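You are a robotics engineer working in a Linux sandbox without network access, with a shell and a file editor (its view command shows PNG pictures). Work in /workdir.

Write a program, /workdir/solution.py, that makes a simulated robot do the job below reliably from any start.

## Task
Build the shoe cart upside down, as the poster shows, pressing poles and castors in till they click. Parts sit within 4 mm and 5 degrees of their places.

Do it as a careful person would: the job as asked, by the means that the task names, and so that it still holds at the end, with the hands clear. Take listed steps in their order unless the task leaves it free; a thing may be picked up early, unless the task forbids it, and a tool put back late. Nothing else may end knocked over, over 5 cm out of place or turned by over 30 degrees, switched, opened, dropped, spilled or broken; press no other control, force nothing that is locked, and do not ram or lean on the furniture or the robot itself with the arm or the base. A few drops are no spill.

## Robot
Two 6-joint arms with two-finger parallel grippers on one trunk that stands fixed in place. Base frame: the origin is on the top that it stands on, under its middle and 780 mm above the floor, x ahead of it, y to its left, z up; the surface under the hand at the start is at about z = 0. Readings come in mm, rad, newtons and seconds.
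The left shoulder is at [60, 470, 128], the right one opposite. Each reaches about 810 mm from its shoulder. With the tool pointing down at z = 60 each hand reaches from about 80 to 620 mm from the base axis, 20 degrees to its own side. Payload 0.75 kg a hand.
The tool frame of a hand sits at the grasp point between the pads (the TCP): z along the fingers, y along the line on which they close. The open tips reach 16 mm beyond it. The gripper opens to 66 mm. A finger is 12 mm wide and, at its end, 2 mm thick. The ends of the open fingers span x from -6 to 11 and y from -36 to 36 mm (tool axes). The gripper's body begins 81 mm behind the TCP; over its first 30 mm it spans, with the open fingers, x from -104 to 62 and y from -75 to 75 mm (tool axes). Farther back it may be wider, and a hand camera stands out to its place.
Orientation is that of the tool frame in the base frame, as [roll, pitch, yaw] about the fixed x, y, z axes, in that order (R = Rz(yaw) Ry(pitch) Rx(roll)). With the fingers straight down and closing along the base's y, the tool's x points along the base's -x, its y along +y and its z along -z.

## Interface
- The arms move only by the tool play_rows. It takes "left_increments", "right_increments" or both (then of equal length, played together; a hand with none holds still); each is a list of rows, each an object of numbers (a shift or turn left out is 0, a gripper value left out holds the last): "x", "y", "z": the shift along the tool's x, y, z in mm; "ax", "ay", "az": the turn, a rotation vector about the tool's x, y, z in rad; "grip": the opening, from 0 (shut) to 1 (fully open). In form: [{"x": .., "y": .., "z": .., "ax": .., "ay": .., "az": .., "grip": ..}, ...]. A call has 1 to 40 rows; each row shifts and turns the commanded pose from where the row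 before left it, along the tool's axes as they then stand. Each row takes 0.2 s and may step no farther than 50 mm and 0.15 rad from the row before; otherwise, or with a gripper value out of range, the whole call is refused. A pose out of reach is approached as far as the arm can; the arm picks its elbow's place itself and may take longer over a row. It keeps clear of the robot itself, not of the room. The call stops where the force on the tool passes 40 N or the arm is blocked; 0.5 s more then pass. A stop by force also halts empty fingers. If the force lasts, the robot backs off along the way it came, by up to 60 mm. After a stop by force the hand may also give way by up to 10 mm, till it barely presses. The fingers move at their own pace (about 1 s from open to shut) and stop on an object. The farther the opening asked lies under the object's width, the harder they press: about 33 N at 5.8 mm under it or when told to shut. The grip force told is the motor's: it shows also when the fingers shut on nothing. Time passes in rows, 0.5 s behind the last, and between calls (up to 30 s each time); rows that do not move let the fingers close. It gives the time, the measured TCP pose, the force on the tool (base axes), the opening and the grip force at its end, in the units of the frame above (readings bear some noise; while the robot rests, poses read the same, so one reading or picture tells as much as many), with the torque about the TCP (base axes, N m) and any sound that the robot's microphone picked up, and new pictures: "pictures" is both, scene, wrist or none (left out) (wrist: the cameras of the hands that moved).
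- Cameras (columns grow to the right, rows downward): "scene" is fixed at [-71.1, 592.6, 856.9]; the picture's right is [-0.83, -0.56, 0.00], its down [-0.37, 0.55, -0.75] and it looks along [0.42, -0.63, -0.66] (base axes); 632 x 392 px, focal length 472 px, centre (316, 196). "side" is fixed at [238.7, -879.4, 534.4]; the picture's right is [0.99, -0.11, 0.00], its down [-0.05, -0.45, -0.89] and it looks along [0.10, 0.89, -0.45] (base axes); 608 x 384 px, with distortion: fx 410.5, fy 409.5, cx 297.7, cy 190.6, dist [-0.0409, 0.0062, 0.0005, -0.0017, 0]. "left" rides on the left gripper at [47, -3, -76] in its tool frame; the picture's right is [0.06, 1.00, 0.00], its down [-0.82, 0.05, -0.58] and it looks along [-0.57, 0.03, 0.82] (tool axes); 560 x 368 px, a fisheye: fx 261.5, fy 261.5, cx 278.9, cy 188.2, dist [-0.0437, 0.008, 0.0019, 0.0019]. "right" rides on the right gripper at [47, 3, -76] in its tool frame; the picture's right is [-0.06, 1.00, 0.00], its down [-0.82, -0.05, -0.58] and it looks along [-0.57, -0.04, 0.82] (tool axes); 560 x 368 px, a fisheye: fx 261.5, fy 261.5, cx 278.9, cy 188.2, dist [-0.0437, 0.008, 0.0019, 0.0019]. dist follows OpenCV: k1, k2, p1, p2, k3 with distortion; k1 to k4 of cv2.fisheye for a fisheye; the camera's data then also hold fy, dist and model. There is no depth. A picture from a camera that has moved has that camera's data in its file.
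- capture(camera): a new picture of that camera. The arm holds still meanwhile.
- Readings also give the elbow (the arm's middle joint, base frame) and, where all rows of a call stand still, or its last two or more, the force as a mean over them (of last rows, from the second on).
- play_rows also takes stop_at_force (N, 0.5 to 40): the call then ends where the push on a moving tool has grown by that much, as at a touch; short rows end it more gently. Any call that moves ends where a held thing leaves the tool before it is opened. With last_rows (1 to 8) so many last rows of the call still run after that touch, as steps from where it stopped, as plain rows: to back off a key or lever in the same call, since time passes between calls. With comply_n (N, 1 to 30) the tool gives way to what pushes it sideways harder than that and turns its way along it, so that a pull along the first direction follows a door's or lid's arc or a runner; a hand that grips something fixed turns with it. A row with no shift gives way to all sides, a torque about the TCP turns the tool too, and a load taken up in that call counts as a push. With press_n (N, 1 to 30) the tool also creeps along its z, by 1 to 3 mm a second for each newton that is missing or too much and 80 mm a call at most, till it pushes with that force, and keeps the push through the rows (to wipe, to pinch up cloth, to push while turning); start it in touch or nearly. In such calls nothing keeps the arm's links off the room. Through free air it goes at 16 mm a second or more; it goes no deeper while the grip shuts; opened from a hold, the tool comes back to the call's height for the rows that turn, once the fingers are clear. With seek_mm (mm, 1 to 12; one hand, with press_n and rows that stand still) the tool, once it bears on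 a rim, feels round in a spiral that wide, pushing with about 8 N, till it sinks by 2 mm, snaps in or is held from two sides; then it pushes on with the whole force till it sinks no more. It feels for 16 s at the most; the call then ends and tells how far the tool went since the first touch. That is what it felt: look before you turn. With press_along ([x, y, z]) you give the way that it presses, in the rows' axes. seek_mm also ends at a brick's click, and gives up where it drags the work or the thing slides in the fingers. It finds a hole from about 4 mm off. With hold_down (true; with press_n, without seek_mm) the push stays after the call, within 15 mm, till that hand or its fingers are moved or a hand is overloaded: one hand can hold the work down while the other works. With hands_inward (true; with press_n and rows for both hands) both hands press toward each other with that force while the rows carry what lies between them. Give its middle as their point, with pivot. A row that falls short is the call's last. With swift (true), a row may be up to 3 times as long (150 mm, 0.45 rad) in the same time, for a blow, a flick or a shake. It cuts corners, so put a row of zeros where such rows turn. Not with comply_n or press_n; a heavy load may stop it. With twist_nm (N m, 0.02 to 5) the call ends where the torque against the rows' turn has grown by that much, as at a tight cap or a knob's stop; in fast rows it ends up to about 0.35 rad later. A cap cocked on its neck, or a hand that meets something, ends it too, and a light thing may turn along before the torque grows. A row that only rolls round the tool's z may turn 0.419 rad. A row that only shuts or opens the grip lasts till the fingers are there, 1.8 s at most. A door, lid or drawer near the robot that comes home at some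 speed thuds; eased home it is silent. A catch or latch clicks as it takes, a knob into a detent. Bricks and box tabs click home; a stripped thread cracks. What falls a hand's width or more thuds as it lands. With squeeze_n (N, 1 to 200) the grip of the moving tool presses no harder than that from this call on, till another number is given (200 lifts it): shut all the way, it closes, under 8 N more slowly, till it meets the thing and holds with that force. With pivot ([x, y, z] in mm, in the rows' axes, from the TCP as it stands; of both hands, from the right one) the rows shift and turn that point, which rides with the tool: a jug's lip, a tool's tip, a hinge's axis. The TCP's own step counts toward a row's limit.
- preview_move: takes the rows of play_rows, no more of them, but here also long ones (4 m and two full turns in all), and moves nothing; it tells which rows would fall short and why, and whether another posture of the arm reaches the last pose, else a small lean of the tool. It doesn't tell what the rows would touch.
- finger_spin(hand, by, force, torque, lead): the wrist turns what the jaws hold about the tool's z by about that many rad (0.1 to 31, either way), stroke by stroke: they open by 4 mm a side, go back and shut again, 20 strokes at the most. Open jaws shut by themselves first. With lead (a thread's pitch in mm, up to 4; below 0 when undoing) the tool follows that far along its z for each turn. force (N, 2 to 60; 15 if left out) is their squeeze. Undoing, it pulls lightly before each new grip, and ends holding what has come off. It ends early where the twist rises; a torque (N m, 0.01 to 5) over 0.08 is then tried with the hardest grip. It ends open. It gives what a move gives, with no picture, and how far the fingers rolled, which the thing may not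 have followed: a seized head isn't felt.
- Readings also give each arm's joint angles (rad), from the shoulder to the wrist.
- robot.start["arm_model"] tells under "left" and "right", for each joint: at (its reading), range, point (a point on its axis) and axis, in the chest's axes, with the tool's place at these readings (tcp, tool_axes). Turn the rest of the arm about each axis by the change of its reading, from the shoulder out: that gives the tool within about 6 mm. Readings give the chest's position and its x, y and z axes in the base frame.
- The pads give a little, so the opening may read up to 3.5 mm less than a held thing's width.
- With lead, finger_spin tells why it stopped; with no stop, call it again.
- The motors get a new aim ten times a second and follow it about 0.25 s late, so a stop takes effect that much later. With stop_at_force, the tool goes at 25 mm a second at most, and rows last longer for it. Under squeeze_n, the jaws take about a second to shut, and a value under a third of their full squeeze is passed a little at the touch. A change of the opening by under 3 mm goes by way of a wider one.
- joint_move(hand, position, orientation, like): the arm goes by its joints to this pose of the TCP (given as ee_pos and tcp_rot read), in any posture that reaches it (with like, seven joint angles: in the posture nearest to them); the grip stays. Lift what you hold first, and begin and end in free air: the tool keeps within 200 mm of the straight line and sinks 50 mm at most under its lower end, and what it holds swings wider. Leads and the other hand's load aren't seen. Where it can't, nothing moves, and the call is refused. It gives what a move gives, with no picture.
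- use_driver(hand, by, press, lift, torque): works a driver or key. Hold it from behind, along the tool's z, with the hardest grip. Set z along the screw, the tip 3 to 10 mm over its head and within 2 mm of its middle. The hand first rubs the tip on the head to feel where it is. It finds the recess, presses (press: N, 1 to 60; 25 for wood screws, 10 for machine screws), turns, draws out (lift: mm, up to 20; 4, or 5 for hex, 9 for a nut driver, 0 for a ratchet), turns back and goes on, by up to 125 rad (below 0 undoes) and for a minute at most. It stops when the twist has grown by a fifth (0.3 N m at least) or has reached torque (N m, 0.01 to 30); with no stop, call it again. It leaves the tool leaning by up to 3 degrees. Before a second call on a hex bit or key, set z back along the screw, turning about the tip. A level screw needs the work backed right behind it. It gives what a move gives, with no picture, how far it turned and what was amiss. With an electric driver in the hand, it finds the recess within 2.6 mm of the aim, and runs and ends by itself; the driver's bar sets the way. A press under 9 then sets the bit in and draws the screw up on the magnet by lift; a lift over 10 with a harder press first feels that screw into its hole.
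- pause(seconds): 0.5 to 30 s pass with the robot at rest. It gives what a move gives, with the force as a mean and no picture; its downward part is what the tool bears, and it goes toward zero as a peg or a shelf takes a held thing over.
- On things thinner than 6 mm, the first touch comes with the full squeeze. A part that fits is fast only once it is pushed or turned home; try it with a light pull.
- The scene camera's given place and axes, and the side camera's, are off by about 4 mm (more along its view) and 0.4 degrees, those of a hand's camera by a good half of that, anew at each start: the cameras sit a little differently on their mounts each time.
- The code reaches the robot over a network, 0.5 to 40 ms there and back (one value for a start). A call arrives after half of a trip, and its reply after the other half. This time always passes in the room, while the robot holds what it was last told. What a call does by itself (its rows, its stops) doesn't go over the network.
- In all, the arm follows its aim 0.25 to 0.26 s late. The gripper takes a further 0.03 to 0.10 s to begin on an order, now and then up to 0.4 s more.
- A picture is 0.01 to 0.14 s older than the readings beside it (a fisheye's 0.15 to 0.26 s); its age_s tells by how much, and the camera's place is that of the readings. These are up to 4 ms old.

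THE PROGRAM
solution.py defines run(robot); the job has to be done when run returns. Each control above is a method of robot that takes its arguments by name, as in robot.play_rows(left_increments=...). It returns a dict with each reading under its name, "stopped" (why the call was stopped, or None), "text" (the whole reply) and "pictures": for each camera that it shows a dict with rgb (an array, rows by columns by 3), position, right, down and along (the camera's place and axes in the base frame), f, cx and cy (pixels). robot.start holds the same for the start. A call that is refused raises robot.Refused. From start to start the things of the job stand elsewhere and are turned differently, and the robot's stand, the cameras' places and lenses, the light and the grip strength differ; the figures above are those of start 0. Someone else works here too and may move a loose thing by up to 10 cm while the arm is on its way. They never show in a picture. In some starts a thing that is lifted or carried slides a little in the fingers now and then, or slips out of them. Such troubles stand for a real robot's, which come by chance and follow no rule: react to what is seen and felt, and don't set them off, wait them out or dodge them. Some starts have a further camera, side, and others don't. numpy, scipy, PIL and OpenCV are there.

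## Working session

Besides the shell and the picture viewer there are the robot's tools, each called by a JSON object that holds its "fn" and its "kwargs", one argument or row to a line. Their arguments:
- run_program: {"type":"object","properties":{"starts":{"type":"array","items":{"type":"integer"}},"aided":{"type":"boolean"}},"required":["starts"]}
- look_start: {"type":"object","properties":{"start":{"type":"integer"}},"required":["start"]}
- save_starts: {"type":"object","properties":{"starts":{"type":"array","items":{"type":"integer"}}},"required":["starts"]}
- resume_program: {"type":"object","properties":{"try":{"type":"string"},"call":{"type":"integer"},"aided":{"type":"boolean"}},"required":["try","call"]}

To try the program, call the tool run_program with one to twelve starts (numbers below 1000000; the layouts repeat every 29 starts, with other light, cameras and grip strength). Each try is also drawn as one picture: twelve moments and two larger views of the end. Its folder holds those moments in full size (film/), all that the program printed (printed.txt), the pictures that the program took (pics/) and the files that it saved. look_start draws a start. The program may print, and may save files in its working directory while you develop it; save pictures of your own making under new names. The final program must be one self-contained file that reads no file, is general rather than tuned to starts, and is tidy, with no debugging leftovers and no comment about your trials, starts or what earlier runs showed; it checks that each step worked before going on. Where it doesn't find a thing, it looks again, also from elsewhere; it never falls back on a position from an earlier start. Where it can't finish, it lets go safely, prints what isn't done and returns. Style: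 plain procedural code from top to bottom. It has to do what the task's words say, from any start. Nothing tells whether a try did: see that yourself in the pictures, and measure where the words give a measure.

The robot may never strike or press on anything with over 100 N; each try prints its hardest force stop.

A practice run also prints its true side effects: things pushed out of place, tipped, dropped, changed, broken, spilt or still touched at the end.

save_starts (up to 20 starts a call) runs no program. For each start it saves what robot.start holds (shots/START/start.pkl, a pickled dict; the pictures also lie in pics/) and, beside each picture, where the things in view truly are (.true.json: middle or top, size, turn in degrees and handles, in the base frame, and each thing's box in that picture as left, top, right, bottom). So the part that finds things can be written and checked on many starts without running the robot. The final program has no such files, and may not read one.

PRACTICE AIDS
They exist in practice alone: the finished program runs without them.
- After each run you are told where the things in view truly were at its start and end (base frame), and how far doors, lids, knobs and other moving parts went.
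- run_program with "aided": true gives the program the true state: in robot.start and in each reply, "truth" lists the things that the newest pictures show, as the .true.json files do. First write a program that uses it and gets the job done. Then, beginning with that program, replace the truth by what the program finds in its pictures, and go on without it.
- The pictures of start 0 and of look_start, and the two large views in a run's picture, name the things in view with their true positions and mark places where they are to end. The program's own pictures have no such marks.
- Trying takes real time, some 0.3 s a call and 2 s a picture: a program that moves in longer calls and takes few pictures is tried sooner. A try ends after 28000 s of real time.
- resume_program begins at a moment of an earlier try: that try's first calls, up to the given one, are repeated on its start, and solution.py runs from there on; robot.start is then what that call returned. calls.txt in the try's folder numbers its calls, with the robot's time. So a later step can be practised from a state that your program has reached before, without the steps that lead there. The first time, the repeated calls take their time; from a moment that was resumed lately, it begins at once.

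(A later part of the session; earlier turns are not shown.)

```bash
cd /workdir; cat src/84_fit.py; cat src/95_job.py
```

```text
# ---------------------------------------------------------------- fitting a part to the cart

CLICKING = ("pole", "castor")
PUSH = {"pole": 26, "blue shelf": 8, "sleeve": 6, "castor": 18}  # N, the most that is used
HOVER = 8  # how far over the rim a part is lined up


def cart_about(pivot, slack, turn):
    return thing([S.white] + [p for p in S.parts if p.on == "cart"], pivot, np.repeat([slack, turn], 3))


def narrowed(view, point, radius):
    """The view with no more than what lies round the point."""
    local = apply(inv(view.pose), [point])[0]
    rows, columns = np.indices(view.usable.shape)
    x, y = project(view.lens, local)
    near = np.hypot(columns - x, rows - y) < radius * view.lens["f"] / norm(local)
    return Record(**{**vars(view), "usable": view.usable * near, "spread": view.spread / 4})


def places_in(view, item, point, radius):
    """The likeliest shifts of a thing across a view, judged round its point, each with its merit."""
    axes = np.linalg.svd([point - view.pose[:3, 3]])[2][1:]
    shifts, result = grid(*[steps(-24, 24, 1.2)] * 2) @ axes, []
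    doubts = (norm(shifts, axis=1) / 70) ** 2
    merits = agreement([narrowed(view, point, radius)], item, at(shifts), 1.2) - doubts
    for _ in range(4):
        k = merits.argmax()
        merits[norm(shifts - shifts[k], axis=1) < 4] = -np.inf
        found = judged([narrowed(view, point + shifts[k], radius)],
                       with_pose(item, at(shifts[k]) @ item.pose), (3, 2, 2))
        result.append((found.poses[0, :3, 3] - point, found.merit - doubts[k]))
    return result


def offset_between(views, ends, rims):
    """Where an end lies from a rim, given where each view shows them; and how far the views disagree."""
    rays = unit(ends - column(views, "pose")[:, :3, 3])
    across = np.eye(3) - rays[:, None] * rays[..., None]
    seen = np.einsum("nij,nj->ni", across, ends - rims)
    offset = np.linalg.solve(across.sum(0) + 1e-6 * np.eye(3), seen.sum(0))
    return offset, norm(across @ offset - seen)


def sight(part, corner, own, side):
    """Measure a held part, and give its seat in the same arm's frame.

    Its own hand's view and one from the side each tell how the part's end and the seat's rim
    lie to each other across that view, which no error of the camera's place spoils.
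    """
    hand, views = part.on, [held_still(own), held_still(side)]
    check_hold(hand)
    part.pose = inv(tool(hand)) @ search(views[:1], in_fingers(part)).places[0]
    seat = seat_of(part.kind, corner)
    end, rim = place_of(part)[:3, 3], (seat @ shift(z=ENTRY[part.kind]))[:3, 3]
    held, cart = thing([part], place_of(part), np.repeat([2, .01], 3)), cart_about(at(rim), 2, .005)
    choices = []
    for picks in product(places_in(views[1], held, end, 60), *[places_in(v, cart, rim, 32) for v in views]):
        shifts = np.array([np.zeros(3)] + [move for move, _ in picks]).reshape(2, 2, 3)
        offset, doubt = offset_between(views, end + shifts[0], rim + shifts[1])
        choices.append((sum(merit for _, merit in picks) - (doubt / 8) ** 2, shifts[0, 1], offset))
    _, side_error, offset = max(choices, key=lambda choice: choice[0])
    side, cart = with_pose(side, at(-side_error) @ side.pose), with_pose(cart, at(end - offset))
    views[1] = held_still(side)
    fits = [fit([narrowed(view, end - offset / 2, 22 + norm(offset) / 2)], [held, cart], (3, 2, 2))
            for view in views]
    offset, doubt = offset_between(views, *column(fits, "poses")[..., :3, 3].transpose(1, 0, 2))
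    if column(fits, "scores").mean(0).min() < .25 or doubt > 4:
        S.last_seen["white shelf"] = middle_of(S.white)
        raise Trouble(f"the {part.kind} or its seat is not seen")
    part.pose = inv(tool(hand)) @ fit([views[0], side], [in_fingers(part, .7)], (4, 3, 2, 2)).places[0]
    return at(place_of(part)[:3, 3] - offset - rim) @ seat


def home_for(part, seat):
    """The tool pose at which the held part would sit on the seat, turned as little as may be."""
    R = inv(seat) @ place_of(part)
    spin = np.arctan2(R[1, 0] - R[0, 1], R[0, 0] + R[1, 1])
    return seat @ rz(np.pi * round(spin / np.pi) if part is S.blue else spin) @ inv(part.pose)


def height_over(seat, part):
    return (inv(seat) @ place_of(part))[2, 3]


def poise(part, seat):
    """Bring the part just over its seat's rim. Gives the ways in which the joints are to go on."""
    ends = np.c_[SOCKETS, np.zeros(4)] if part is S.blue else [(0, 0, 0)]
    hover = raised(home_for(part, seat), ENTRY[part.kind] + HOVER)
    return settle(part.on, hover, -seat[:3, 2], apply(part.pose, ends), *((1.5, 9) if part is S.blue else (.9,)))


def push_toward(hand, T, way, force):
    """Command the tool to T, and so far beyond that it pushes with the force if it is held there."""
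    q = reach(hand, T)
    drive(hand, [q + lead(hand, q, way) + S.trim[hand] + bend_under(hand, q, force)] * 2, 4)


def press(part, seat, way):
    """Lead the part down onto its seat, pushing harder as it is held up, though only lightly
    while it is still on the rim. Gives how far it has stayed over the seat."""
    hand, entry, clicks, down = part.on, ENTRY[part.kind], S.clicks, -seat[:3, 2]
    give = down @ jacobian(hand, S.q[hand]).T @ bend_under(hand, S.q[hand], down)  # mm / N
    home, push, height = home_for(part, seat), 0, height_over(seat, part)
    for _ in range(30):
        inside = height < entry - 4
        step = np.clip(5 * give, 2.5, 9 if inside and height > 7 else 4)
        push_toward(hand, at(-down * (min(height, entry + 1) - step)) @ home, way, push * down)
        last, height = height, height_over(seat, part)
        push += 4 * (last - height < 1)
        limit = PUSH[part.kind] if inside else min(PUSH[part.kind], 8)
        if S.clicks > clicks or push > limit or height < (-6 if part.kind in CLICKING else 1):
            break
    relax(hand)
    return height


def bring_home(part, measure, is_home):
    """Line the part up by measures of its seat and press it home, as often as it takes. Gives the seat."""
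    hand, entry, clicks = part.on, ENTRY[part.kind], S.clicks
    for aside in ((0, 0), (0, 0), (1.2, 0), (-.8, 1), (-.8, -1), (0, 0)):
        for k in range(4):
            seat = measure()
            off = norm((inv(seat) @ place_of(part))[:2, 3])
            way = poise(part, seat @ shift(*aside))
            if k and off < 4.5:
                break
        try:
            height = press(part, seat @ shift(*aside), way)
        except Trouble as trouble:
            print(trouble)
            height = height_over(seat, part)
        if S.clicks > clicks if part.kind in CLICKING else is_home(height):
            return seat
        check_hold(hand)
        glide(hand, raised(tool(hand), entry + HOVER + 2 - height), 6)
    raise Trouble(f"the {part.kind} does not go home")


def let_go(part, pose):
    """Release a part that now has that pose in the cart."""
    hand = part.on
    set_fingers(hand, part.grip.width + SPARE)
    part.on, part.pose, S.held[hand] = "cart", pose, None
    withdraw(hand)


def swept(part, home):
    """The bodies that an arm and its part will pass through on the way home and back."""
    postures = reach(part.on, np.array([home, backed(home, 45), raised(home, ENTRY[part.kind])]))
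    return [b for q in postures for b in arm_bodies(part.on, q)] + [(SHAPES[part.kind], home @ part.pose)]


def follow_cart(corner, seat):
    """Move the cart's model part of the way to where that corner has been found."""
    arm, error = np.r_[SOCKETS[corner], 0], (inv(S.white.pose) @ seat)[:2, 3] - SOCKETS[corner]
    turned = np.cross(arm, np.r_[error, 0])[2] / (arm @ arm)
    S.white.pose = S.white.pose @ shift(*.3 * error) @ rz(.25 * turned)


def is_seen(part, view):
    """Whether the view shows the part where it is taken to be."""
    view = registered(view, cart_about(at(middle_of(part)), 7, .01))[0]
    return judged([held_still(view)], loose(part, place_of(part), 1.5, .02), (3, 2, 2)).merit > .4


def insert(part, corner):
    """Fit the held part at its corner while the other hand watches, and let go of it."""
    hand, kind, watcher = part.on, part.kind, OTHER[part.on]
    turned = FITTING[kind][fitting_costs(hand, kind, [present_grip(part)], corner).argmin()]
    home = seat_of(kind, corner) @ turned @ inv(part.pose)
    if turned[2, 2] < 0:
        part.pose = part.pose @ END_OVER_END
    rest(watcher)
    travel(hand, reach(hand, raised(home, ENTRY[kind] + 28)))
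    point, eye = (seat_of(kind, corner) @ shift(z=ENTRY[kind] + 8))[:3, 3], (tool(hand) @ S.mount[hand])[:3, 3]
    views = (look_at(watcher, point, distance, (8, 55), [eye], avoid=swept(part, home)) for distance in (130, 200, 300))
    fresh = [next((view for view in views if view), None)]
    if not fresh[0]:
        raise Trouble(f"the {kind}'s seat cannot be watched")

    def measure():
        return sight(part, corner, *(take(hand) + [fresh.pop()] if fresh else take(hand, watcher)))

    seat = bring_home(part, measure, lambda height: height < 7)
    part.corner = corner
    let_go(part, shift(*SOCKETS[corner], SEAT[kind]) @ inv(seat) @ home_for(part, seat) @ part.pose)
    follow_cart(corner, seat)
    if kind not in CLICKING and not is_seen(part, take(watcher)[0]):
        lose(part)
        raise Trouble(f"the {kind} has not stayed on its pole")


def deliver(part, corner, onward):
    """Hand the part over till a hand holds it so that it can fit it, then fit it."""
    for _ in range(5):
        held = present_grip(part)
        passing = taking_costs(part.kind, held) + onward[OTHER[part.on]][:, None]
        if fitting_costs(part.on, part.kind, [held], corner).min() < passing.min():
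            return insert(part, corner)
        hand_over(part, passing)
    raise Trouble(f"found no grip to fit the {part.kind} with")


# ---------------------------------------------------------------- the job

def begin(robot):
    S.robot, S.reply, S.cameras = robot, robot.start, list(robot.start["pictures"])
    S.random, S.clicks, S.margin = np.random.default_rng(0), 0, 30
    S.clutter_height = 85  # till the parts are found, they may stand anywhere
    S.parts, S.white_tint, S.command, S.trim, S.mount = [], {}, {}, {}, {}
    S.lenses, S.last_seen = robot.start["pictures"], {}
    S.q = {hand: read_joints(hand) for hand in OTHER}
    S.errors = {hand: 0 * ERROR_SPREAD for hand in OTHER}
    S.held = {hand: None for hand in OTHER}
    for hand in OTHER:
        read = frame(Rotation.from_euler("xyz", S.reply[hand + "_tcp_rot"]).as_matrix(),
                     S.reply[hand + "_ee_pos"])
        S.mount[hand] = inv(read) @ camera_pose(S.reply["pictures"][hand])
        measure_mount(hand)
    for hand in OTHER:
        take_up(hand)
    S.white, S.blue = (new_part(kind, shift(z=-500)) for kind in ("white shelf", "blue shelf"))
    view = make_view("scene", robot.start["pictures"]["scene"])
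    guess_white(view)
    note_room([view], 0, 20)


def recover():
    """After a trouble, note what has slipped out of the hands, and lift them clear."""
    call("pause", seconds=1)
    for hand in OTHER:
        try:
            if S.held[hand]:
                check_hold(hand)
        except Trouble as trouble:
            print(trouble)


def persist(attempts, step, *arguments):
    """Try a step till it works."""
    for _ in range(attempts):
        try:
            return step(*arguments)
        except Trouble as trouble:
            print("trying again:", trouble)
            recover()
    raise Trouble(f"{step.__name__} did not work in {attempts} attempts")


def find_parts(kind):
    """Make sure that the parts of a kind that are still to be fitted are known well enough to pick."""
    for _ in range(3):
        if len(of_kind(kind)) < 4:
            survey([kind], S.last_seen.pop(kind, None))
        for part in [p for p in of_kind(kind, "table") if kind == "castor" and not p.inspected]:
            found = inspect(part)
            if found:
                part.pose, part.inspected = found.places[0], True
            else:
                lose(part)
        if kind not in S.last_seen:
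            break


def empty_hands():
    for part in list(filter(None, S.held.values())):
        set_shelf_down() if part is S.blue else put_down(part)


def make_room(kind):
    """Lay parts elsewhere that the cart would put out of reach, even if it creeps a little."""
    cart = built_cart() + [moved(shift(x=10), one) for one in built_cart()]

    def ease(part, more_blocks=()):
        return min(picking_ways(hand, part, more_blocks).costs.min() for hand in OTHER)

    for _ in range(4):
        empty_hands()
        find_parts(kind)
        awkward = [p for p in of_kind(kind) if ease(p, cart) > 5 and ease(p, cart) > ease(p) + 2.5]
        if not awkward:
            return
        pick(*best_pick(awkward, [{hand: np.zeros(len(GRIPS[kind])) for hand in OTHER}] * len(awkward)))
    empty_hands()


def open_corners(kind):
    """The far corners come first, as parts at the near ones would be in the way."""
    return [corner for corner in range(4) if corner not in [p.corner for p in of_kind(kind, "cart")]]


def fit_next(kind):
    """Fit a part of that kind at the first of the corners that are still open."""
    if S.last_seen.pop("white shelf", None) is not None:
        find_again(S.white)
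    part, corners = S.held["left"] or S.held["right"], open_corners(kind)
    if part:
        part.misses += 1
        if part.misses % 3 == 0 or part.kind != kind:
            empty_hands()
            part = None
    onwards = [finishing_costs(kind, corner) for corner in corners]
    if part:
        look_in_hand(part)
    else:
        find_parts(kind)
        part, *way = best_pick(of_kind(kind, "table"), onwards)
        pick(part, *way)
    deliver(part, corners[0], onwards[0])


def missing():
    """The kinds of part that are not all on the cart yet, in the poster's order."""
    return [kind for kind in SEAT if (S.blue.on != "cart" if kind == "blue shelf" else open_corners(kind))]


def build_on():
    kind = missing()[0]
    fit_blue_shelf() if kind == "blue shelf" else fit_next(kind)


def prepare():
    find_shelves()
    calibrate()
    survey(("pole", "castor", "sleeve"))
    S.clutter_height = 45


def run(robot):
    begin(robot)
    try:
        prepare()
        persist(3, uncover_white)
        for kind in DRUMS:
            persist(5, make_room, kind)
        for _ in range(20):
            if missing():
                persist(9, build_on)
    except Trouble as trouble:
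        print("giving up:", trouble)
    for step, *arguments in ([empty_hands], [rest, "left"], [rest, "right"]):
        try:
            persist(2, step, *arguments)
        except Trouble as trouble:
            print(trouble)
    print("not fitted yet: " + ", ".join(missing()) if missing() else "the cart is built")
```

```bash
cd /workdir; cat src/10_geometry.py src/20_shapes.py src/30_arm.py
```

```text
"""Builds the shoe cart upside down: four poles into the white shelf, the blue shelf onto the
poles, then a sleeve and a castor at each corner.

Everything is located by fitting shape models to the edges in the pictures. The same fits
calibrate the arms, and guide each part onto its seat while the free hand's camera watches.
Lengths are in mm, angles in rad, and poses are 4x4 matrices (or stacks of them).
"""
from functools import lru_cache
from itertools import permutations, product
from types import SimpleNamespace as Record

import cv2
import numpy as np
from numpy.linalg import inv, norm
from scipy.optimize import least_squares
from scipy.spatial import ConvexHull
from scipy.spatial.transform import Rotation

DEG = np.pi / 180
S = Record()  # all that is known of the robot and the parts; filled in by begin()


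class Trouble(Exception):
    """A step did not work out."""


# ---------------------------------------------------------------- geometry

def unit(v):
    return v / np.maximum(norm(v, axis=-1, keepdims=True), 1e-12)


def grid(*axes):
    """All combinations of the given values, one to a row."""
    return np.stack(np.meshgrid(*axes, indexing="ij"), -1).reshape(-1, len(axes)).astype(float)


def steps(first, last, step):
    return np.arange(first, last + step / 2, step)


def frame(rotation, position):
    T = np.zeros(np.broadcast_shapes(np.shape(rotation)[:-2], np.shape(position)[:-1]) + (4, 4))
    T[..., :3, :3], T[..., :3, 3], T[..., 3, 3] = rotation, position, 1
    return T


def at(position):
    return frame(np.eye(3), position)


def shift(x=0, y=0, z=0):
    return at(np.stack(np.broadcast_arrays(x, y, z), -1))


def turn(axis, angle):
    i, j = (axis + 1) % 3, (axis + 2) % 3
    T = np.zeros(np.shape(angle) + (4, 4))
    T[..., axis, axis] = T[..., 3, 3] = 1
    T[..., i, i] = T[..., j, j] = np.cos(angle)
    T[..., j, i], T[..., i, j] = np.sin(angle), -np.sin(angle)
    return T


def rx(angle):
    return turn(0, angle)


def ry(angle):
    return turn(1, angle)


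def rz(angle):
    return turn(2, angle)


def twist(x):
    """The pose for a shift and a rotation vector."""
    x = np.array(x, float)
    return frame(Rotation.from_rotvec(x[..., 3:]).as_matrix(), x[..., :3])


def untwist(T):
    return np.concatenate([T[..., :3, 3], Rotation.from_matrix(T[..., :3, :3]).as_rotvec()], -1)


def apply(T, points):
    return np.asarray(points, float) @ np.swapaxes(T[..., :3, :3], -1, -2) + T[..., None, :3, 3]


def heading(T):
    return np.arctan2(T[1, 0], T[0, 0])


def raised(T, height):
    return shift(z=height) @ T


def backed(T, length):
    return T @ shift(z=-length)


def between(A, B, share):
    """Poses on the straight way from A to B."""
    x = untwist(inv(A) @ B)
    return A @ twist(np.multiply.outer(share, x))


# ---------------------------------------------------------------- shapes

def block(x, y, z, corner=0):
    """A box over the given ranges, its upright edges rounded: its middle, half sizes, radius."""
    low, high = np.array([x, y, z], float).T
    return at((low + high) / 2), (high - low) / 2 - [corner, corner, 0], corner


def rod(radius, z, x=0, y=0):
    return block((x - radius, x + radius), (y - radius, y + radius), z, radius)


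def moved(T, one):
    return (T @ one[0],) + one[1:]


def ring(radius, z, x=0, y=0, angles=steps(0, 345, 15) * DEG):
    return np.c_[x + radius * np.cos(angles), y + radius * np.sin(angles), np.full(len(angles), z)]


def hull(*points, creased=True):
    """A convex solid: its face planes, and its edges as two ends and two face normals each."""
    points = np.vstack(points)
    convex = ConvexHull(points)
    face, k = np.nonzero(convex.neighbors > np.arange(len(convex.neighbors))[:, None])
    normals = convex.equations[:, :3]
    edges = np.stack([points[convex.simplices[face, (k + 1) % 3]],
                      points[convex.simplices[face, (k + 2) % 3]],
                      normals[face], normals[convex.neighbors[face, k]]], 1)
    bend = (edges[:, 2] * edges[:, 3]).sum(1)
    middle = points.mean(0)
    return Record(points=points, planes=np.unique(convex.equations.round(5), axis=0),
                  edges=edges[bend < .9999], crease=creased & (bend[bend < .9999] < .6),
                  middle=middle, radius=norm(points - middle, axis=1).max())


def block_hull(one, creased=True):
    T, half, corner = one
    rims = [ring(corner, z, x, y) for x, y, z in grid(*zip(-half, half))]
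    return hull(apply(T, np.unique(np.vstack(rims), axis=0)), creased=creased)


def block_balls(one):
    """Balls (x, y, z, radius) that fill a block."""
    T, half, corner = one
    half = half + [corner, corner, 0]
    radius = half.min()
    counts = np.ceil(2 * (half - radius) / max(1.4 * radius, 9)).astype(int) + 1
    centres = grid(*[np.linspace(-a, a, n) for a, n in zip(half - radius, counts)])
    return np.c_[apply(T, centres), np.full(len(centres), radius)]


def loop(points, normal):
    """A closed line drawn on a face."""
    return np.stack([points, np.roll(points, -1, 0), np.broadcast_to(normal, points.shape)], 1)


def shape(blocks, solids=None, lines=(), step=3, colour=None):
    """Blocks and balls serve to keep clear of a thing, the rest to recognise it."""
    solids = [block_hull(b) for b in blocks] if solids is None else solids
    for one, other in permutations(solids, 2):
        outside = (one.edges[:, :2].mean(1) @ other.planes[:, :3].T + other.planes[:, 3]).max(1) > -.1
        one.edges, one.crease = one.edges[outside], one.crease[outside]
    return Record(blocks=blocks, balls=np.vstack([block_balls(b) for b in blocks]), solids=solids,
                  lines=np.vstack([np.zeros((0, 3, 3)), *lines]), step=step, colour=colour)


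def shelf_shape(bore, colour, grooves=()):
    slab = block_hull(block((-180, 180), (-115, 115), (0, 24.2), 13), False)
    bosses = [rod(13.4, (24.2, SHELF_TOP), x, y) for x, y in SOCKETS]
    solids = [slab] + [block_hull(b) for b in bosses]
    for solid in solids:  # a top must not hide the lines that lie just below it
        solid.planes[solid.planes[:, 2] > .9, 3] += 4 if solid is slab else 1.5
    lines = [loop(ring(bore, 33, x, y)[::-1], (0, 0, 1)) for x, y in SOCKETS]
    lines += [loop(grid((-148, 148), (y - half, y + half), [DECK])[[0, 1, 3, 2]], (0, 0, 1))
              for y, half in grooves]
    return shape([block((-180, 180), (-115, 115), (0, DECK), 13)] + bosses, solids, lines, 5, colour)


def pole_shape():
    tube, tip = rod(8, (0, 260)), rod(5.5, (260, 308))
    point = hull(ring(5.5, 260), ring(5.5, 302), ring(3.5, 308))
    return shape([tube, tip], [block_hull(tube), point], step=4, colour=GREY)


def sleeve_shape():
    bores = [loop(ring(6, 0), (0, 0, -1)), loop(ring(6, 34), (0, 0, 1))]
    return shape([rod(11, (0, 34))], lines=bores, step=2.5, colour=BLACK)


def castor_shape():
    wheels, stem = moved(AXLE, rod(20, (-17.1, 17.1))), rod(3.9, (0, 15))
    arcs = [apply(AXLE, ring(22.4, z, angles=np.linspace(82, 276, 19) * DEG)) for z in (-16.8, 16.8)]
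    hood, neck = hull(*arcs, creased=False), hull(ring(10.2, 15), ring(7.8, 38.4))
    lip = [(arcs[0][0], arcs[1][0], (.14, 0, .99))]
    return shape([moved(AXLE, rod(21.5, (-17.5, 17.5))), rod(10.2, (15, 36)), stem],
                 [block_hull(wheels), hood, neck, block_hull(stem)], [lip], 2.5, CREAM)


def rack_shape():
    """The board with the poles' cradles and the castors' bar, about the middle of the poles."""
    board, bar = block((-175, 167), (-80, 190), (-28, -20)), block((-165, 165), (145, 173), (-20, 0))
    cradles = [block((x - 6, x + 6), (-74, 74), (-20, -3)) for x in (-112, 67)]
    return shape([board, bar] + cradles, [block_hull(board), block_hull(bar)], step=6, colour=WOOD)


@lru_cache(None)
def finger_shape(gap):
    """Both fingers in the tool frame, at an opening of so many whole mm."""
    pieces = [((-3, 9.5), (0, 4), (9, 17)), ((-6, 12.5), (0, 8), (-2, 9)),
              ((-10, 16), (0, 13), (-18, -2)), ((-15, 21), (0, 21), (-38, -18)),
              ((-19, 26), (4, 30), (-81, -38))]
    blade = np.array([(8.4, 0, 17), (-1.5, 0, 17), (8.4, 1.5, 17), (-1.5, 1.5, 17), (21, 6, -38),
                      (21, 21, -38), (-19, 6.5, -57), (-19, 22, -57), (10, 6, -60)])
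    knuckle = np.vstack([ring(12, y, 14, -48)[:, [0, 2, 1]] for y in (7.5, 30)])
    root = grid((-19, 23), (7, 28), (-57, -75))
    blocks = [block(x, sorted(side * (np.array(y) + gap / 2)), z)
              for side in (1, -1) for x, y, z in pieces]
    solids = [hull((points + [0, gap / 2, 0]) * [1, side, 1], creased=False)
              for points in (blade, knuckle, root) for side in (1, -1)]
    return shape(blocks, solids)


# A part's frame has z up as the part is fitted, and its origin at the part's lower end.
SOCKETS = np.array([(166.2, 101.3), (166.2, -101.3), (-166.2, 101.3), (-166.2, -101.3)])
DECK, SHELF_TOP = 20.5, 34
AXLE = shift(11.7, 0, 46.2) @ rx(90 * DEG)  # the frame of a castor's wheels, z along the axle
# Colours: brightness, redness and greenness against the white shelf (as logarithms), and their spread.
WHITE = (-.1, .02, 0), (.4, .13, .05)
BLUE = (-.2, -.35, .02), (.45, .17, .06)
GREY = (-.5, .01, 0), (.28, .12, .04)
BLACK = (-1.65, .01, -.015), (.6, .18, .06)
CREAM = (-.3, .18, .047), (.45, .11, .03)
WOOD = (-.68, .49, .03), (.6, .2, .06)
DARKEST = -1.9
SHAPES = {"white shelf": shelf_shape(8.3, WHITE), "blue shelf": shelf_shape(6.4, BLUE),
          "pole": pole_shape(), "sleeve": sleeve_shape(), "castor": castor_shape(),
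          "rack": rack_shape()}
GROOVED = shelf_shape(6.4, BLUE, ((-99.7, .6), (-40, 1), (40, 1)))  # the blue shelf from near by
# The cylinder by which a small part is first recognised, and where it is in the part.
DRUMS = {"sleeve": (shape([rod(11, (-17, 17))], step=2.5, colour=BLACK), shift(z=17)),
         "castor": (shape([rod(21.4, (-17, 17))], step=3.5, colour=CREAM), AXLE)}

PALM = shape([block((-25, 25), (-76, 76), (-117, -81)), block((28, 64), (-12, 12), (-102, -76)),
              block((-42, 20), (-22, 22), (-152, -117)), block((-122, -40), (-22, 22), (-152, -98)),
              rod(42, (-240, -150))])
FOREARM = shape([rod(34, (0, 270)), rod(45, (-40, 110))])
UPPER_ARM = shape([rod(48, (190, 330))])
ARM_BASE = shape([rod(105, (-128, -105)), rod(70, (-105, 45))])
MAST = shape([rod(55, (0, 105)), moved(shift(10, 0, 85) @ ry(-19 * DEG), rod(25, (0, 700)))])

# The room, about the wall's foot abreast of the white shelf: the wall, the lamp over the table,
# the corner in which the tall things stand, and the low clutter on either side.
TABLE = block((-300, 900), (-1200, 1200), (-100, 0))
FURNITURE = [block((0, 200), (-1200, 1200), (0, 1200)), block((-180, 0), (-205, 595), (600, 1200)),
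             block((-178, 0), (405, 1200), (0, 280))]
SIDE_CLUTTER = [block((-590, 0), (-1200, -425), (0, 50)), block((-590, 0), (455, 1200), (0, 50))]


# ---------------------------------------------------------------- the arms' kinematics

OTHER = {"left": "right", "right": "left"}
SENSE = {"left": -1, "right": 1}
SHOULDER = {"left": shift(60, 470, 128), "right": shift(60, -470, 128)}
UPPER_LENGTH, FOREARM_LENGTH, HAND_LENGTH, ELBOW_OFFSET = 305.94, 300, 199.7, .1974
# The ranges used keep the elbow bent, and the wrist on one side of its singularity.
LOW = np.array([-1.6, -1.5, .48, -2.95, .3, -2.95])
HIGH = np.array([2.4, 1.15, 2.8, 2.95, 2.12, 2.95])
REST = np.array([-.1, -.55, 1.75, 0, 1.75, 0])
BACKLASH = np.array([.25, .14, .13, .22, .15, .5]) * DEG
STIFFNESS = np.array([100, 200, 400, 72, 125, 30])  # N m / rad

# An arm's errors: six joint offsets, the sag of shoulder and elbow, the tool's shift and tilt,
# and the base's shift and tilt.
ERROR_SPREAD = np.array([.02, .008, .008, .04, .04, .04, .01, .01,
                         1.5, 1.5, 3, .003, .003, 4, 4, 3, .003, .003])


def links(hand, q):
    """The frames of the upper arm, the forearm and the tool, for joints as they are read."""
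    q, sense = np.moveaxis(q, -1, 0), SENSE[hand]
    upper = SHOULDER[hand] @ rz(sense * q[0]) @ ry(q[1] + ELBOW_OFFSET)
    fore = upper @ shift(z=UPPER_LENGTH) @ ry(q[2] - ELBOW_OFFSET)
    wrist = fore @ shift(z=FOREARM_LENGTH) @ rz(sense * q[3]) @ ry(q[4]) @ rz(sense * q[5])
    return upper, fore, wrist @ shift(z=HAND_LENGTH)


def read_pose(hand, q):
    return links(hand, q)[2]


def leverage(q):
    """How strongly the arm's weight turns each joint."""
    q = np.moveaxis(q, -1, 0)
    sin, cos = np.sin(q[1] + q[2]), np.cos(q[1] + q[2])
    elbow = sin + .27 * (sin * np.cos(q[4]) + cos * np.sin(q[4]) * np.cos(q[3]))
    return np.stack([0 * sin, elbow + 1.2 * np.sin(q[1] + ELBOW_OFFSET), elbow,
                     sin * np.sin(q[3]) * np.sin(q[4]),
                     sin * np.cos(q[3]) * np.cos(q[4]) + cos * np.sin(q[4]), 0 * sin], -1)


def joint_errors(q, errors):
    return errors[:6] + leverage(q) * [0, .5 * errors[6], .4 * errors[7], .004, -.007, 0]


def end_errors(hand, errors):
    """How the arm's base and its tool lie off their places."""
    base = SHOULDER[hand] @ twist(np.r_[errors[13:], 0]) @ inv(SHOULDER[hand])
    return base, twist(np.r_[errors[8:13], 0])


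def true_pose(hand, q, errors=None):
    errors = S.errors[hand] if errors is None else errors
    base, tip = end_errors(hand, errors)
    return base @ read_pose(hand, q + joint_errors(q, errors)) @ tip


def tool(hand):
    return true_pose(hand, S.q[hand])


def posture(hand, T):
    """The joint readings at which the tool truly is at T, and whether the arm can take them."""
    base, tip = end_errors(hand, S.errors[hand])
    T, sense = inv(base @ SHOULDER[hand]) @ T @ inv(tip), SENSE[hand]
    x, y, z = np.moveaxis(backed(T, HAND_LENGTH)[..., :3, 3], -1, 0)
    a, b, c = UPPER_LENGTH, FOREARM_LENGTH, np.sqrt(x * x + y * y + z * z)
    yaw, lean = np.arctan2(y, x), np.arctan2(np.hypot(x, y), z)
    upper = lean - np.arccos(np.clip((a * a + c * c - b * b) / (2 * a * c), -1, 1))
    fore = lean + np.arccos(np.clip((b * b + c * c - a * a) / (2 * b * c), -1, 1))
    W = ry(-fore) @ rz(-yaw) @ T
    q = np.stack([sense * yaw, upper - ELBOW_OFFSET, fore - upper + ELBOW_OFFSET,
                  sense * np.arctan2(W[..., 1, 2], W[..., 0, 2]),
                  np.arccos(np.clip(W[..., 2, 2], -1, 1)),
                  sense * np.arctan2(W[..., 2, 1], -W[..., 2, 0])], -1)
    q = q - joint_errors(q, S.errors[hand])
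    return q, ((q > LOW) & (q < HIGH)).all(-1)


def strain(q):
    """A cost that grows as a posture nears the ends of the joints' ranges."""
    room = np.minimum(q - LOW, HIGH - q) / [.2, .2, .6, .3, .3, .3]
    return (np.clip(1 - room, 0, 1) ** 2).sum(-1)


def jacobian(hand, q, pose=np.eye(4)):
    """For each joint's turn, the motion of a point that has that pose in the tool's frame."""
    poses = read_pose(hand, q + np.vstack([np.zeros(6), 1e-4 * np.eye(6)])) @ pose
    return (poses[1:, :3, 3] - poses[0, :3, 3]) * 1e4


def bend_under(hand, q, force):
    """How far the joints give to a force on the tool."""
    return jacobian(hand, q) @ force / STIFFNESS / 1000


def lead(hand, q, way):
    """How far the command has to lie beyond the joints for weight and for friction."""
    lever = leverage(q)
    weight = lever * [0, -14.5, 0, 6, -4.8, 0] + [0, 0, -6.5, 0, 0, 0]
    friction = [3.2, 8, 5.7, 3.2, 4, 4.5] + np.abs(lever) * [0, 7, 2.5, 3, 0, 0]
    load = WEIGHT[S.held[hand].kind] if S.held[hand] else 0
    return (weight + way * friction) / 1000 + way * BACKLASH + bend_under(hand, q, [0, 0, load])
```

```bash
cd /workdir; cat src/50_motion.py src/86_shelf.py
```

```text
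# ---------------------------------------------------------------- moving the arms

def read_joints(hand):
    return np.delete(np.array(S.reply[hand + "_joint angles"], float), 2)


def opening(hand):
    return S.reply[hand + "_finger_gap"]


def call(control, **arguments):
    """Use a control of the robot, and keep track of the joints within their backlash."""
    try:
        reply = getattr(S.robot, control)(**arguments)
    except S.robot.Refused as refusal:
        raise Trouble(f"{control} was refused: {refusal}")
    S.reply = {**S.reply, **reply}
    S.clicks += "snap" in reply["text"] or "click" in reply["text"]
    for hand in OTHER:
        q = read_joints(hand)
        S.q[hand] = np.clip(S.q[hand], q - BACKLASH, q + BACKLASH)
    return reply


def take_up(hand):
    """Command the joints to where they are, so that the commanded posture is known."""
    q = read_joints(hand)
    S.command[hand], S.trim[hand] = q + lead(hand, q, 0), np.zeros(6)
    T = read_pose(hand, S.command[hand])
    call("joint_move", hand=hand, position=T[:3, 3].tolist(),
         orientation=Rotation.from_matrix(T[:3, :3]).as_euler("xyz").tolist(),
         like=np.insert(S.command[hand], 2, 0).tolist())


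def play(hand, rows):
    """Play rows. After a stop the commanded posture is not known, so it is set anew."""
    for first in range(0, len(rows), 40):
        reply = call("play_rows", **{hand + "_increments": rows[first:first + 40]})
        if reply["stopped"]:
            take_up(hand)
            raise Trouble(f"the {hand} arm stopped: {reply['stopped']}")


def drive(hand, commands, pace):
    """Lead the command through the given postures, by about pace mm a row."""
    way = [S.command[hand]]
    for q in commands:
        probe = read_pose(hand, np.linspace(way[-1], q, 9))
        moves = 8 * untwist(inv(probe[:-1]) @ probe[1:])
        count = max(norm(moves[:, :3], axis=1).max() / pace, np.abs(q - way[-1]).max() / .16,
                    norm(moves[:, 3:], axis=1).max() / min(.13, pace / 200))
        way += list(np.linspace(way[-1], q, int(count) + 2)[1:])
    poses = read_pose(hand, np.array(way))
    play(hand, [dict(zip(("x", "y", "z", "ax", "ay", "az"), row))
                for row in untwist(inv(poses[:-1]) @ poses[1:]).tolist()])
    S.command[hand] = way[-1]


def follow(hand, path, pace):
    """Take the joints through the postures, leading them by what weight and friction take."""
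    way = np.vstack([S.q[hand], path])
    signs = np.clip(np.diff(way, axis=0) / .002, -1, 1)
    drive(hand, [q + lead(hand, q, sign) + S.trim[hand] for q, sign in zip(path, signs)], pace)
    last_run = np.zeros(6)
    for q in way:
        last_run = np.where(np.abs(way[-1] - q) > .012, np.sign(way[-1] - q), last_run)
    turned = (last_run != 0) & (last_run * (way[-1] - way[0]) < .012)
    S.q[hand] = np.where(turned, read_joints(hand) - last_run * BACKLASH, S.q[hand])


def within_limits(q):
    """Whether the joints can go there at a pinch."""
    return np.all((q > LOW - .09) & (q < HIGH + .07))


def reach(hand, T):
    q = posture(hand, T)[0]
    if not within_limits(q):
        raise Trouble(f"out of the {hand} arm's reach")
    return q


def travel(hand, goal):
    """Go to a posture, round all that is in the way."""
    if sweep(S.q[hand], goal) > 8:
        path = route(hand, goal, S.margin) or route(hand, goal, S.margin / 2)
        if not path:
            raise Trouble(f"no way for the {hand} arm")
        S.trim[hand] = np.zeros(6)
        follow(hand, path, 30 if S.held[hand] else 42)


def straight_way(start, poses, pace):
    """Poses about pace apart on the straight ways from the start through the given ones."""
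    way = [start]
    for T in np.reshape(poses, (-1, 4, 4)):
        count = int(norm(untwist(inv(way[-1]) @ T) * [1, 1, 1, 150, 150, 150]) / pace) + 1
        way += list(between(way[-1], T, np.arange(1, count + 1) / count))
    return np.array(way[1:])


def glide(hand, poses, pace):
    """Go straight to a tool pose, or through several."""
    way = reach(hand, straight_way(tool(hand), poses, pace))
    if np.abs(np.diff(np.vstack([S.q[hand], way]), axis=0)).max() > 1:
        raise Trouble(f"the {hand} wrist cannot turn that way")
    follow(hand, way, 1.5 * pace)


def settle(hand, T, onward, points, tolerance, pace=15):
    """Bring points that ride on the tool just to where they are with the tool at T. As the joints
    stick, all take a short run in the way in which they are to go on. Gives these ways."""
    q, beyond = reach(hand, np.array([T, at(4 * onward) @ T]))
    way, across = np.where(beyond > q, 1, -1), np.eye(3) - .7 * np.outer(onward, onward)
    runs = ((2 * q - beyond - way * 1.5 / JOINT_SCALE, -way), (q, way))
    for k in range(4):
        back, there = (goal + lead(hand, q, sign) + S.trim[hand] for goal, sign in runs)
        drive(hand, [back] * 2 + [there] * 4, pace)
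        S.q[hand] = read_joints(hand) - way * BACKLASH
        misses = (apply(tool(hand), points) - apply(T, points)) @ across
        if norm(misses, axis=1).max() < tolerance * (1 + k / 4):
            break
        S.trim[hand] = np.clip(S.trim[hand] + .85 * (q - S.q[hand]), -.03, .03)
    return way


def relax(hand):
    """Command the arm to where it is, so that it neither pushes nor pulls."""
    drive(hand, [S.q[hand] + lead(hand, S.q[hand], 0) + S.trim[hand]], 8)


def set_fingers(hand, gap):
    play(hand, [{"grip": float(np.clip(gap / 66, 0, 1))}])


def rest(hand):
    travel(hand, REST)
    if not S.held[hand] and opening(hand) < 60:
        set_fingers(hand, 66)


# ---------------------------------------------------------------- the blue shelf

# Lying flat, the shelf offers only its low rim, and that grip cannot bear it level. So the left hand
# tips it up by the rim, leans it on the left poles, and then takes it across its thickness.
PINCH = Record(pose=shift(0, -106.5, 16.5) @ rx(12 * DEG) @ ry(np.pi) @ shift(-3.4, 0, -17), width=18, firm=False)
# An edge grip aims at the shelf's middle from a slant, and the hand leans from that aim.
EDGE_GRIPS = [Record(pose=shift(z=12) @ rz(-slant) @ shift(y=-101) @ rx(-90 * DEG) @ ry(lean) @ shift(-3),
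                     lean=lean, width=23, firm=True)
              for slant, lean in np.array([(0, 0), (2.5, 0), (5, 0), (5, 5), (5, 10), (5, 15)]) * DEG]
STEEP, LEANING = 78 * DEG, 75.5 * DEG
LIFT = shift(0, 30, 40)  # takes the leaning shelf off the table and the poles


def tipped(flat, angle):
    """A shelf's pose once it is tipped up about its left lower edge."""
    return flat @ shift(y=115) @ rx(-angle) @ shift(y=-115)


def laid_flat(pose):
    """The level pose from which a shelf is tipped to about that pose."""
    return at((pose @ shift(y=115))[:3, 3] * [1, 1, 0]) @ rz(heading(pose)) @ shift(y=-115)


def tilt_of(pose):
    return np.arccos(min(pose[2, 2], 1))


def find_again(shelf):
    """Look for the blue shelf on the table, or for the cart, from one place after another."""
    top = S.blue if S.blue.on == "cart" else shelf
    for hand, aside in product(OTHER, (0, -80, 80)):
        point = middle_of(top) + [0, aside, 0]
        show = point + grid((-200, 200), (-130, 130), [0])
        view = None if S.held[hand] else look_at(hand, point, 330, (15 if point[2] > 200 else 40, 85), show=show)
        if view and (find_cart if shelf is S.white else find_shelf)(shelf, [held_still(view)]):
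            return
    raise Trouble(f"the {shelf.kind} is not found")


def take_shelf(grip, gap):
    """Take the blue shelf with the left hand."""
    pivot = S.blue.pose @ at(grip.pose[:3, 3])
    shelf = thing([S.blue], pivot, (6, 6, 5, .02, .01, .015) if grip.firm else (5, 6, 3, .012, .008, .015))
    if not grip.firm:
        shelf.bodies = [(GROOVED, shelf.bodies[0][1])]

    def locate():
        view = own_view("left")
        found = search([view], shelf)
        if found.scores[0] < .35:
            lose(S.blue)
            raise Trouble("the blue shelf is not where it was")
        S.blue.pose = found.places[0]
        return S.blue.pose @ shift(z=2 if grip.firm else -2)

    rest("right")
    set_fingers("left", gap)
    travel("left", reach("left", backed(S.blue.pose @ grip.pose, 44 if grip.firm else 60)))
    approach("left", grip, locate)
    grasp("left", S.blue, grip)


def move_by_rim(target, angle):
    """Tip the blue shelf up by its rim to that angle, and take it to the level pose that target() gives."""
    take_shelf(PINCH, 29)
    origin, start, flat = laid_flat(place_of(S.blue)), tilt_of(place_of(S.blue)), target()
    glide("left", tipped(origin, np.linspace(start + 6 * DEG, angle, 12)) @ PINCH.pose, 9)
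    check_hold("left")
    lift = 12 if angle == STEEP else 0
    way = [raised(tipped(T, angle), lift) for T in (origin, shift(y=lift) @ flat)] + [raised(tipped(flat, angle), -3)]
    glide("left", way @ PINCH.pose, 8)
    check_hold("left")


def release_rim(angle):
    """Let the shelf that is held by its rim come to rest at that angle."""
    flat, tilt = laid_flat(place_of(S.blue)), tilt_of(place_of(S.blue))
    if angle == 0:
        glide("left", raised(tipped(flat, np.linspace(tilt, 0, 12)), -2) @ PINCH.pose, 7)
    set_fingers("left", 32)
    set_free(S.blue, tipped(flat, angle))
    withdraw("left", 60)


def uncover_white():
    """Where the blue shelf lies on the white one, lay it beside that."""
    over_white = moved(S.white.pose, block((-178, 178), (-113, 113), (0, 90), 13))
    if S.blue.on == "left":
        release_rim(0)
    if S.last_seen.pop("blue shelf", None) is not None:
        find_again(S.blue)
    if clearance(balls_at(SHAPES["blue shelf"], S.blue.pose), [over_white]) < 0:
        move_by_rim(lambda: laid_flat(S.white.pose) @ shift(-15, 252), 18 * DEG)
        release_rim(0)


def leaning_place():
    """The level pose from which the blue shelf, tipped up, leans on the left poles."""
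    touch = (S.white.pose @ shift(0, SOCKETS[0, 1] + 8, 230 * np.sin(LEANING)))[:3, 3]
    return at(touch * [1, 1, 0]) @ rz(heading(S.white.pose)) @ shift(y=230 * np.cos(LEANING) - 115)


def shelf_seat():
    return S.white.pose @ shift(z=SEAT["blue shelf"])


def turning_way(grip, stops):
    """Tool poses for rows of x, y, z, heading and swing, at none of which the shelf's weight
    turns it between the pads."""
    return at(stops[:, :3]) @ rz(stops[:, 3] * DEG) @ rx((stops[:, 4] + 180) * DEG) @ ry(grip.lean)


def plan_turning():
    """A grip on the leaning shelf's upper edge, and a way to turn it round as it hangs and to
    swing it level over the poles. A first guess is improved by small random changes."""
    blocks = obstacles("left", S.blue)

    def cost(grip, stops):
        start, home = S.blue.pose @ grip.pose, shelf_seat() @ rz(np.pi) @ grip.pose
        way = straight_way(LIFT @ start, [*turning_way(grip, stops), raised(home, ENTRY["blue shelf"] + 44)], 30)
        q = posture("left", np.array([backed(start, 44), start, *way, home, backed(home, 40)]))[0]
        room = min(arm_clearance("left", q, 46, blocks).min() + 20,
                   clearance(balls_at(SHAPES["blue shelf"], way @ inv(grip.pose)), blocks).min())
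        beyond = np.maximum(LOW - q, q - HIGH).clip(0).max(1)
        jerk = np.abs(np.diff(q, axis=0)).max() > 1
        return (2 * strain(q).mean() + 100 * (beyond ** 2).sum() + (max(40 - room, 0) / 15) ** 2
                + HOPELESS * jerk + 3 * grip.lean + (norm(stops - guess) / 250) ** 2)

    stops = guess = np.array([(335, 290, 335, 15, 0), (335, 360, 335, 100, 0), (335, 360, 335, 180, 0),
                              (335, 360, 355, 180, 45), (335, 360, 375, 180, 90)]) + [0, S.white.pose[1, 3], 0, 0, 0]
    grip = min(EDGE_GRIPS, key=lambda grip: cost(grip, stops))
    least = cost(grip, stops)
    for _ in range(400):
        changed = stops + S.random.normal(size=stops.shape) * [12, 12, 8, 6, 0] * (S.random.random((5, 1)) < .4)
        changed[-1, 2] = max(changed[-1, 2], 372)
        least, stops = min((least, stops), (cost(grip, changed), changed), key=lambda pair: pair[0])
    if least > 6:
        raise Trouble("no way to turn the blue shelf")
    return grip, [*turning_way(grip, stops), raised(shelf_seat(), ENTRY["blue shelf"] + 44) @ rz(np.pi) @ grip.pose]


def shelf_in_cart(views):
    """The blue shelf's pose in the cart, as views of both show it."""
    cart = cart_about(shelf_seat(), 8, .02)
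    views = [Record(**{**vars(registered(view, cart)[0]), "spread": view.spread}) for view in views]
    shelf = thing([S.blue], place_of(S.blue) @ at(S.blue.grip.pose[:3, 3]), (6, 6, 6, .04, .015, .03))
    found = search(views, shelf, [cart_about(shelf_seat(), 1e-3, 1e-6)], seeds=5)
    if found.scores.min() < .3:
        raise Trouble("the blue shelf or the poles are not seen")
    return inv(found.places[1]) @ found.places[0]


def highest_corner(pose):
    return apply(pose, np.c_[SOCKETS, np.zeros(4)])[:, 2].max() - SEAT["blue shelf"]


def lower_shelf():
    """Lower the level shelf onto the poles' tips while the right hand watches, and let go."""
    point = (shelf_seat() @ shift(0, -70, 55))[:3, 3]
    show = apply(shelf_seat(), grid((-175, 175), (-105, 105), (20, 80)))
    avoid, eyes = swept(S.blue, home_for(S.blue, shelf_seat())), []

    def measure():
        views = take("right") if eyes else []
        for _ in range(4):
            if len(views) < 2:
                view = look_at("right", point, 240, (-15, 35), [v.pose[:3, 3] for v in views], show, avoid=avoid)
                views += [view] if view else []
        check_hold("left")
        if len(views) < 2:
            raise Trouble("the blue shelf cannot be watched")
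        eyes.append(views[-1].pose)
        seen = S.white.pose @ shelf_in_cart(views)
        error = at((tool("left") - seen @ S.blue.grip.pose)[:3, 3])
        S.blue.pose = inv(tool("left")) @ error @ seen
        return error @ shelf_seat()

    bring_home(S.blue, measure, lambda height: height < 20 and highest_corner(shelf_in_cart(take("right"))) < 25)
    let_go(S.blue, shift(z=SEAT["blue shelf"]) @ rz(np.pi))
    if highest_corner(shelf_in_cart(take("right"))) > 4:
        print("the blue shelf is not quite down")


def set_shelf_down():
    """Take the held shelf back the way it has come."""
    if not S.blue.grip.firm:
        return release_rim(0)
    way = np.array(S.blue.way)
    come = norm(untwist(inv(way) @ tool("left")) * [1, 1, 1, 150, 150, 150], axis=1).argmin()
    glide("left", way[come::-1], 10)
    set_fingers("left", 46)
    set_free(S.blue, place_of(S.blue))
    withdraw("left")


def fit_blue_shelf():
    """Get the blue shelf onto the poles, from wherever it is."""
    if S.blue.on == "left":
        S.blue.misses += 1
        if not S.blue.grip.firm or S.blue.misses % 2 == 0:
            set_shelf_down()
    if S.last_seen.pop("blue shelf", None) is not None:
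        find_again(S.blue)
    if S.blue.on == "table":
        if tilt_of(S.blue.pose) < 45 * DEG:
            move_by_rim(leaning_place, STEEP)
            release_rim(LEANING)
        grip, way = plan_turning()
        take_shelf(grip, 46)
        S.blue.way = [tool("left"), LIFT @ tool("left"), *way]
        glide("left", S.blue.way[1:], 12)
        check_hold("left")
    if S.blue.on == "left":
        lower_shelf()
```

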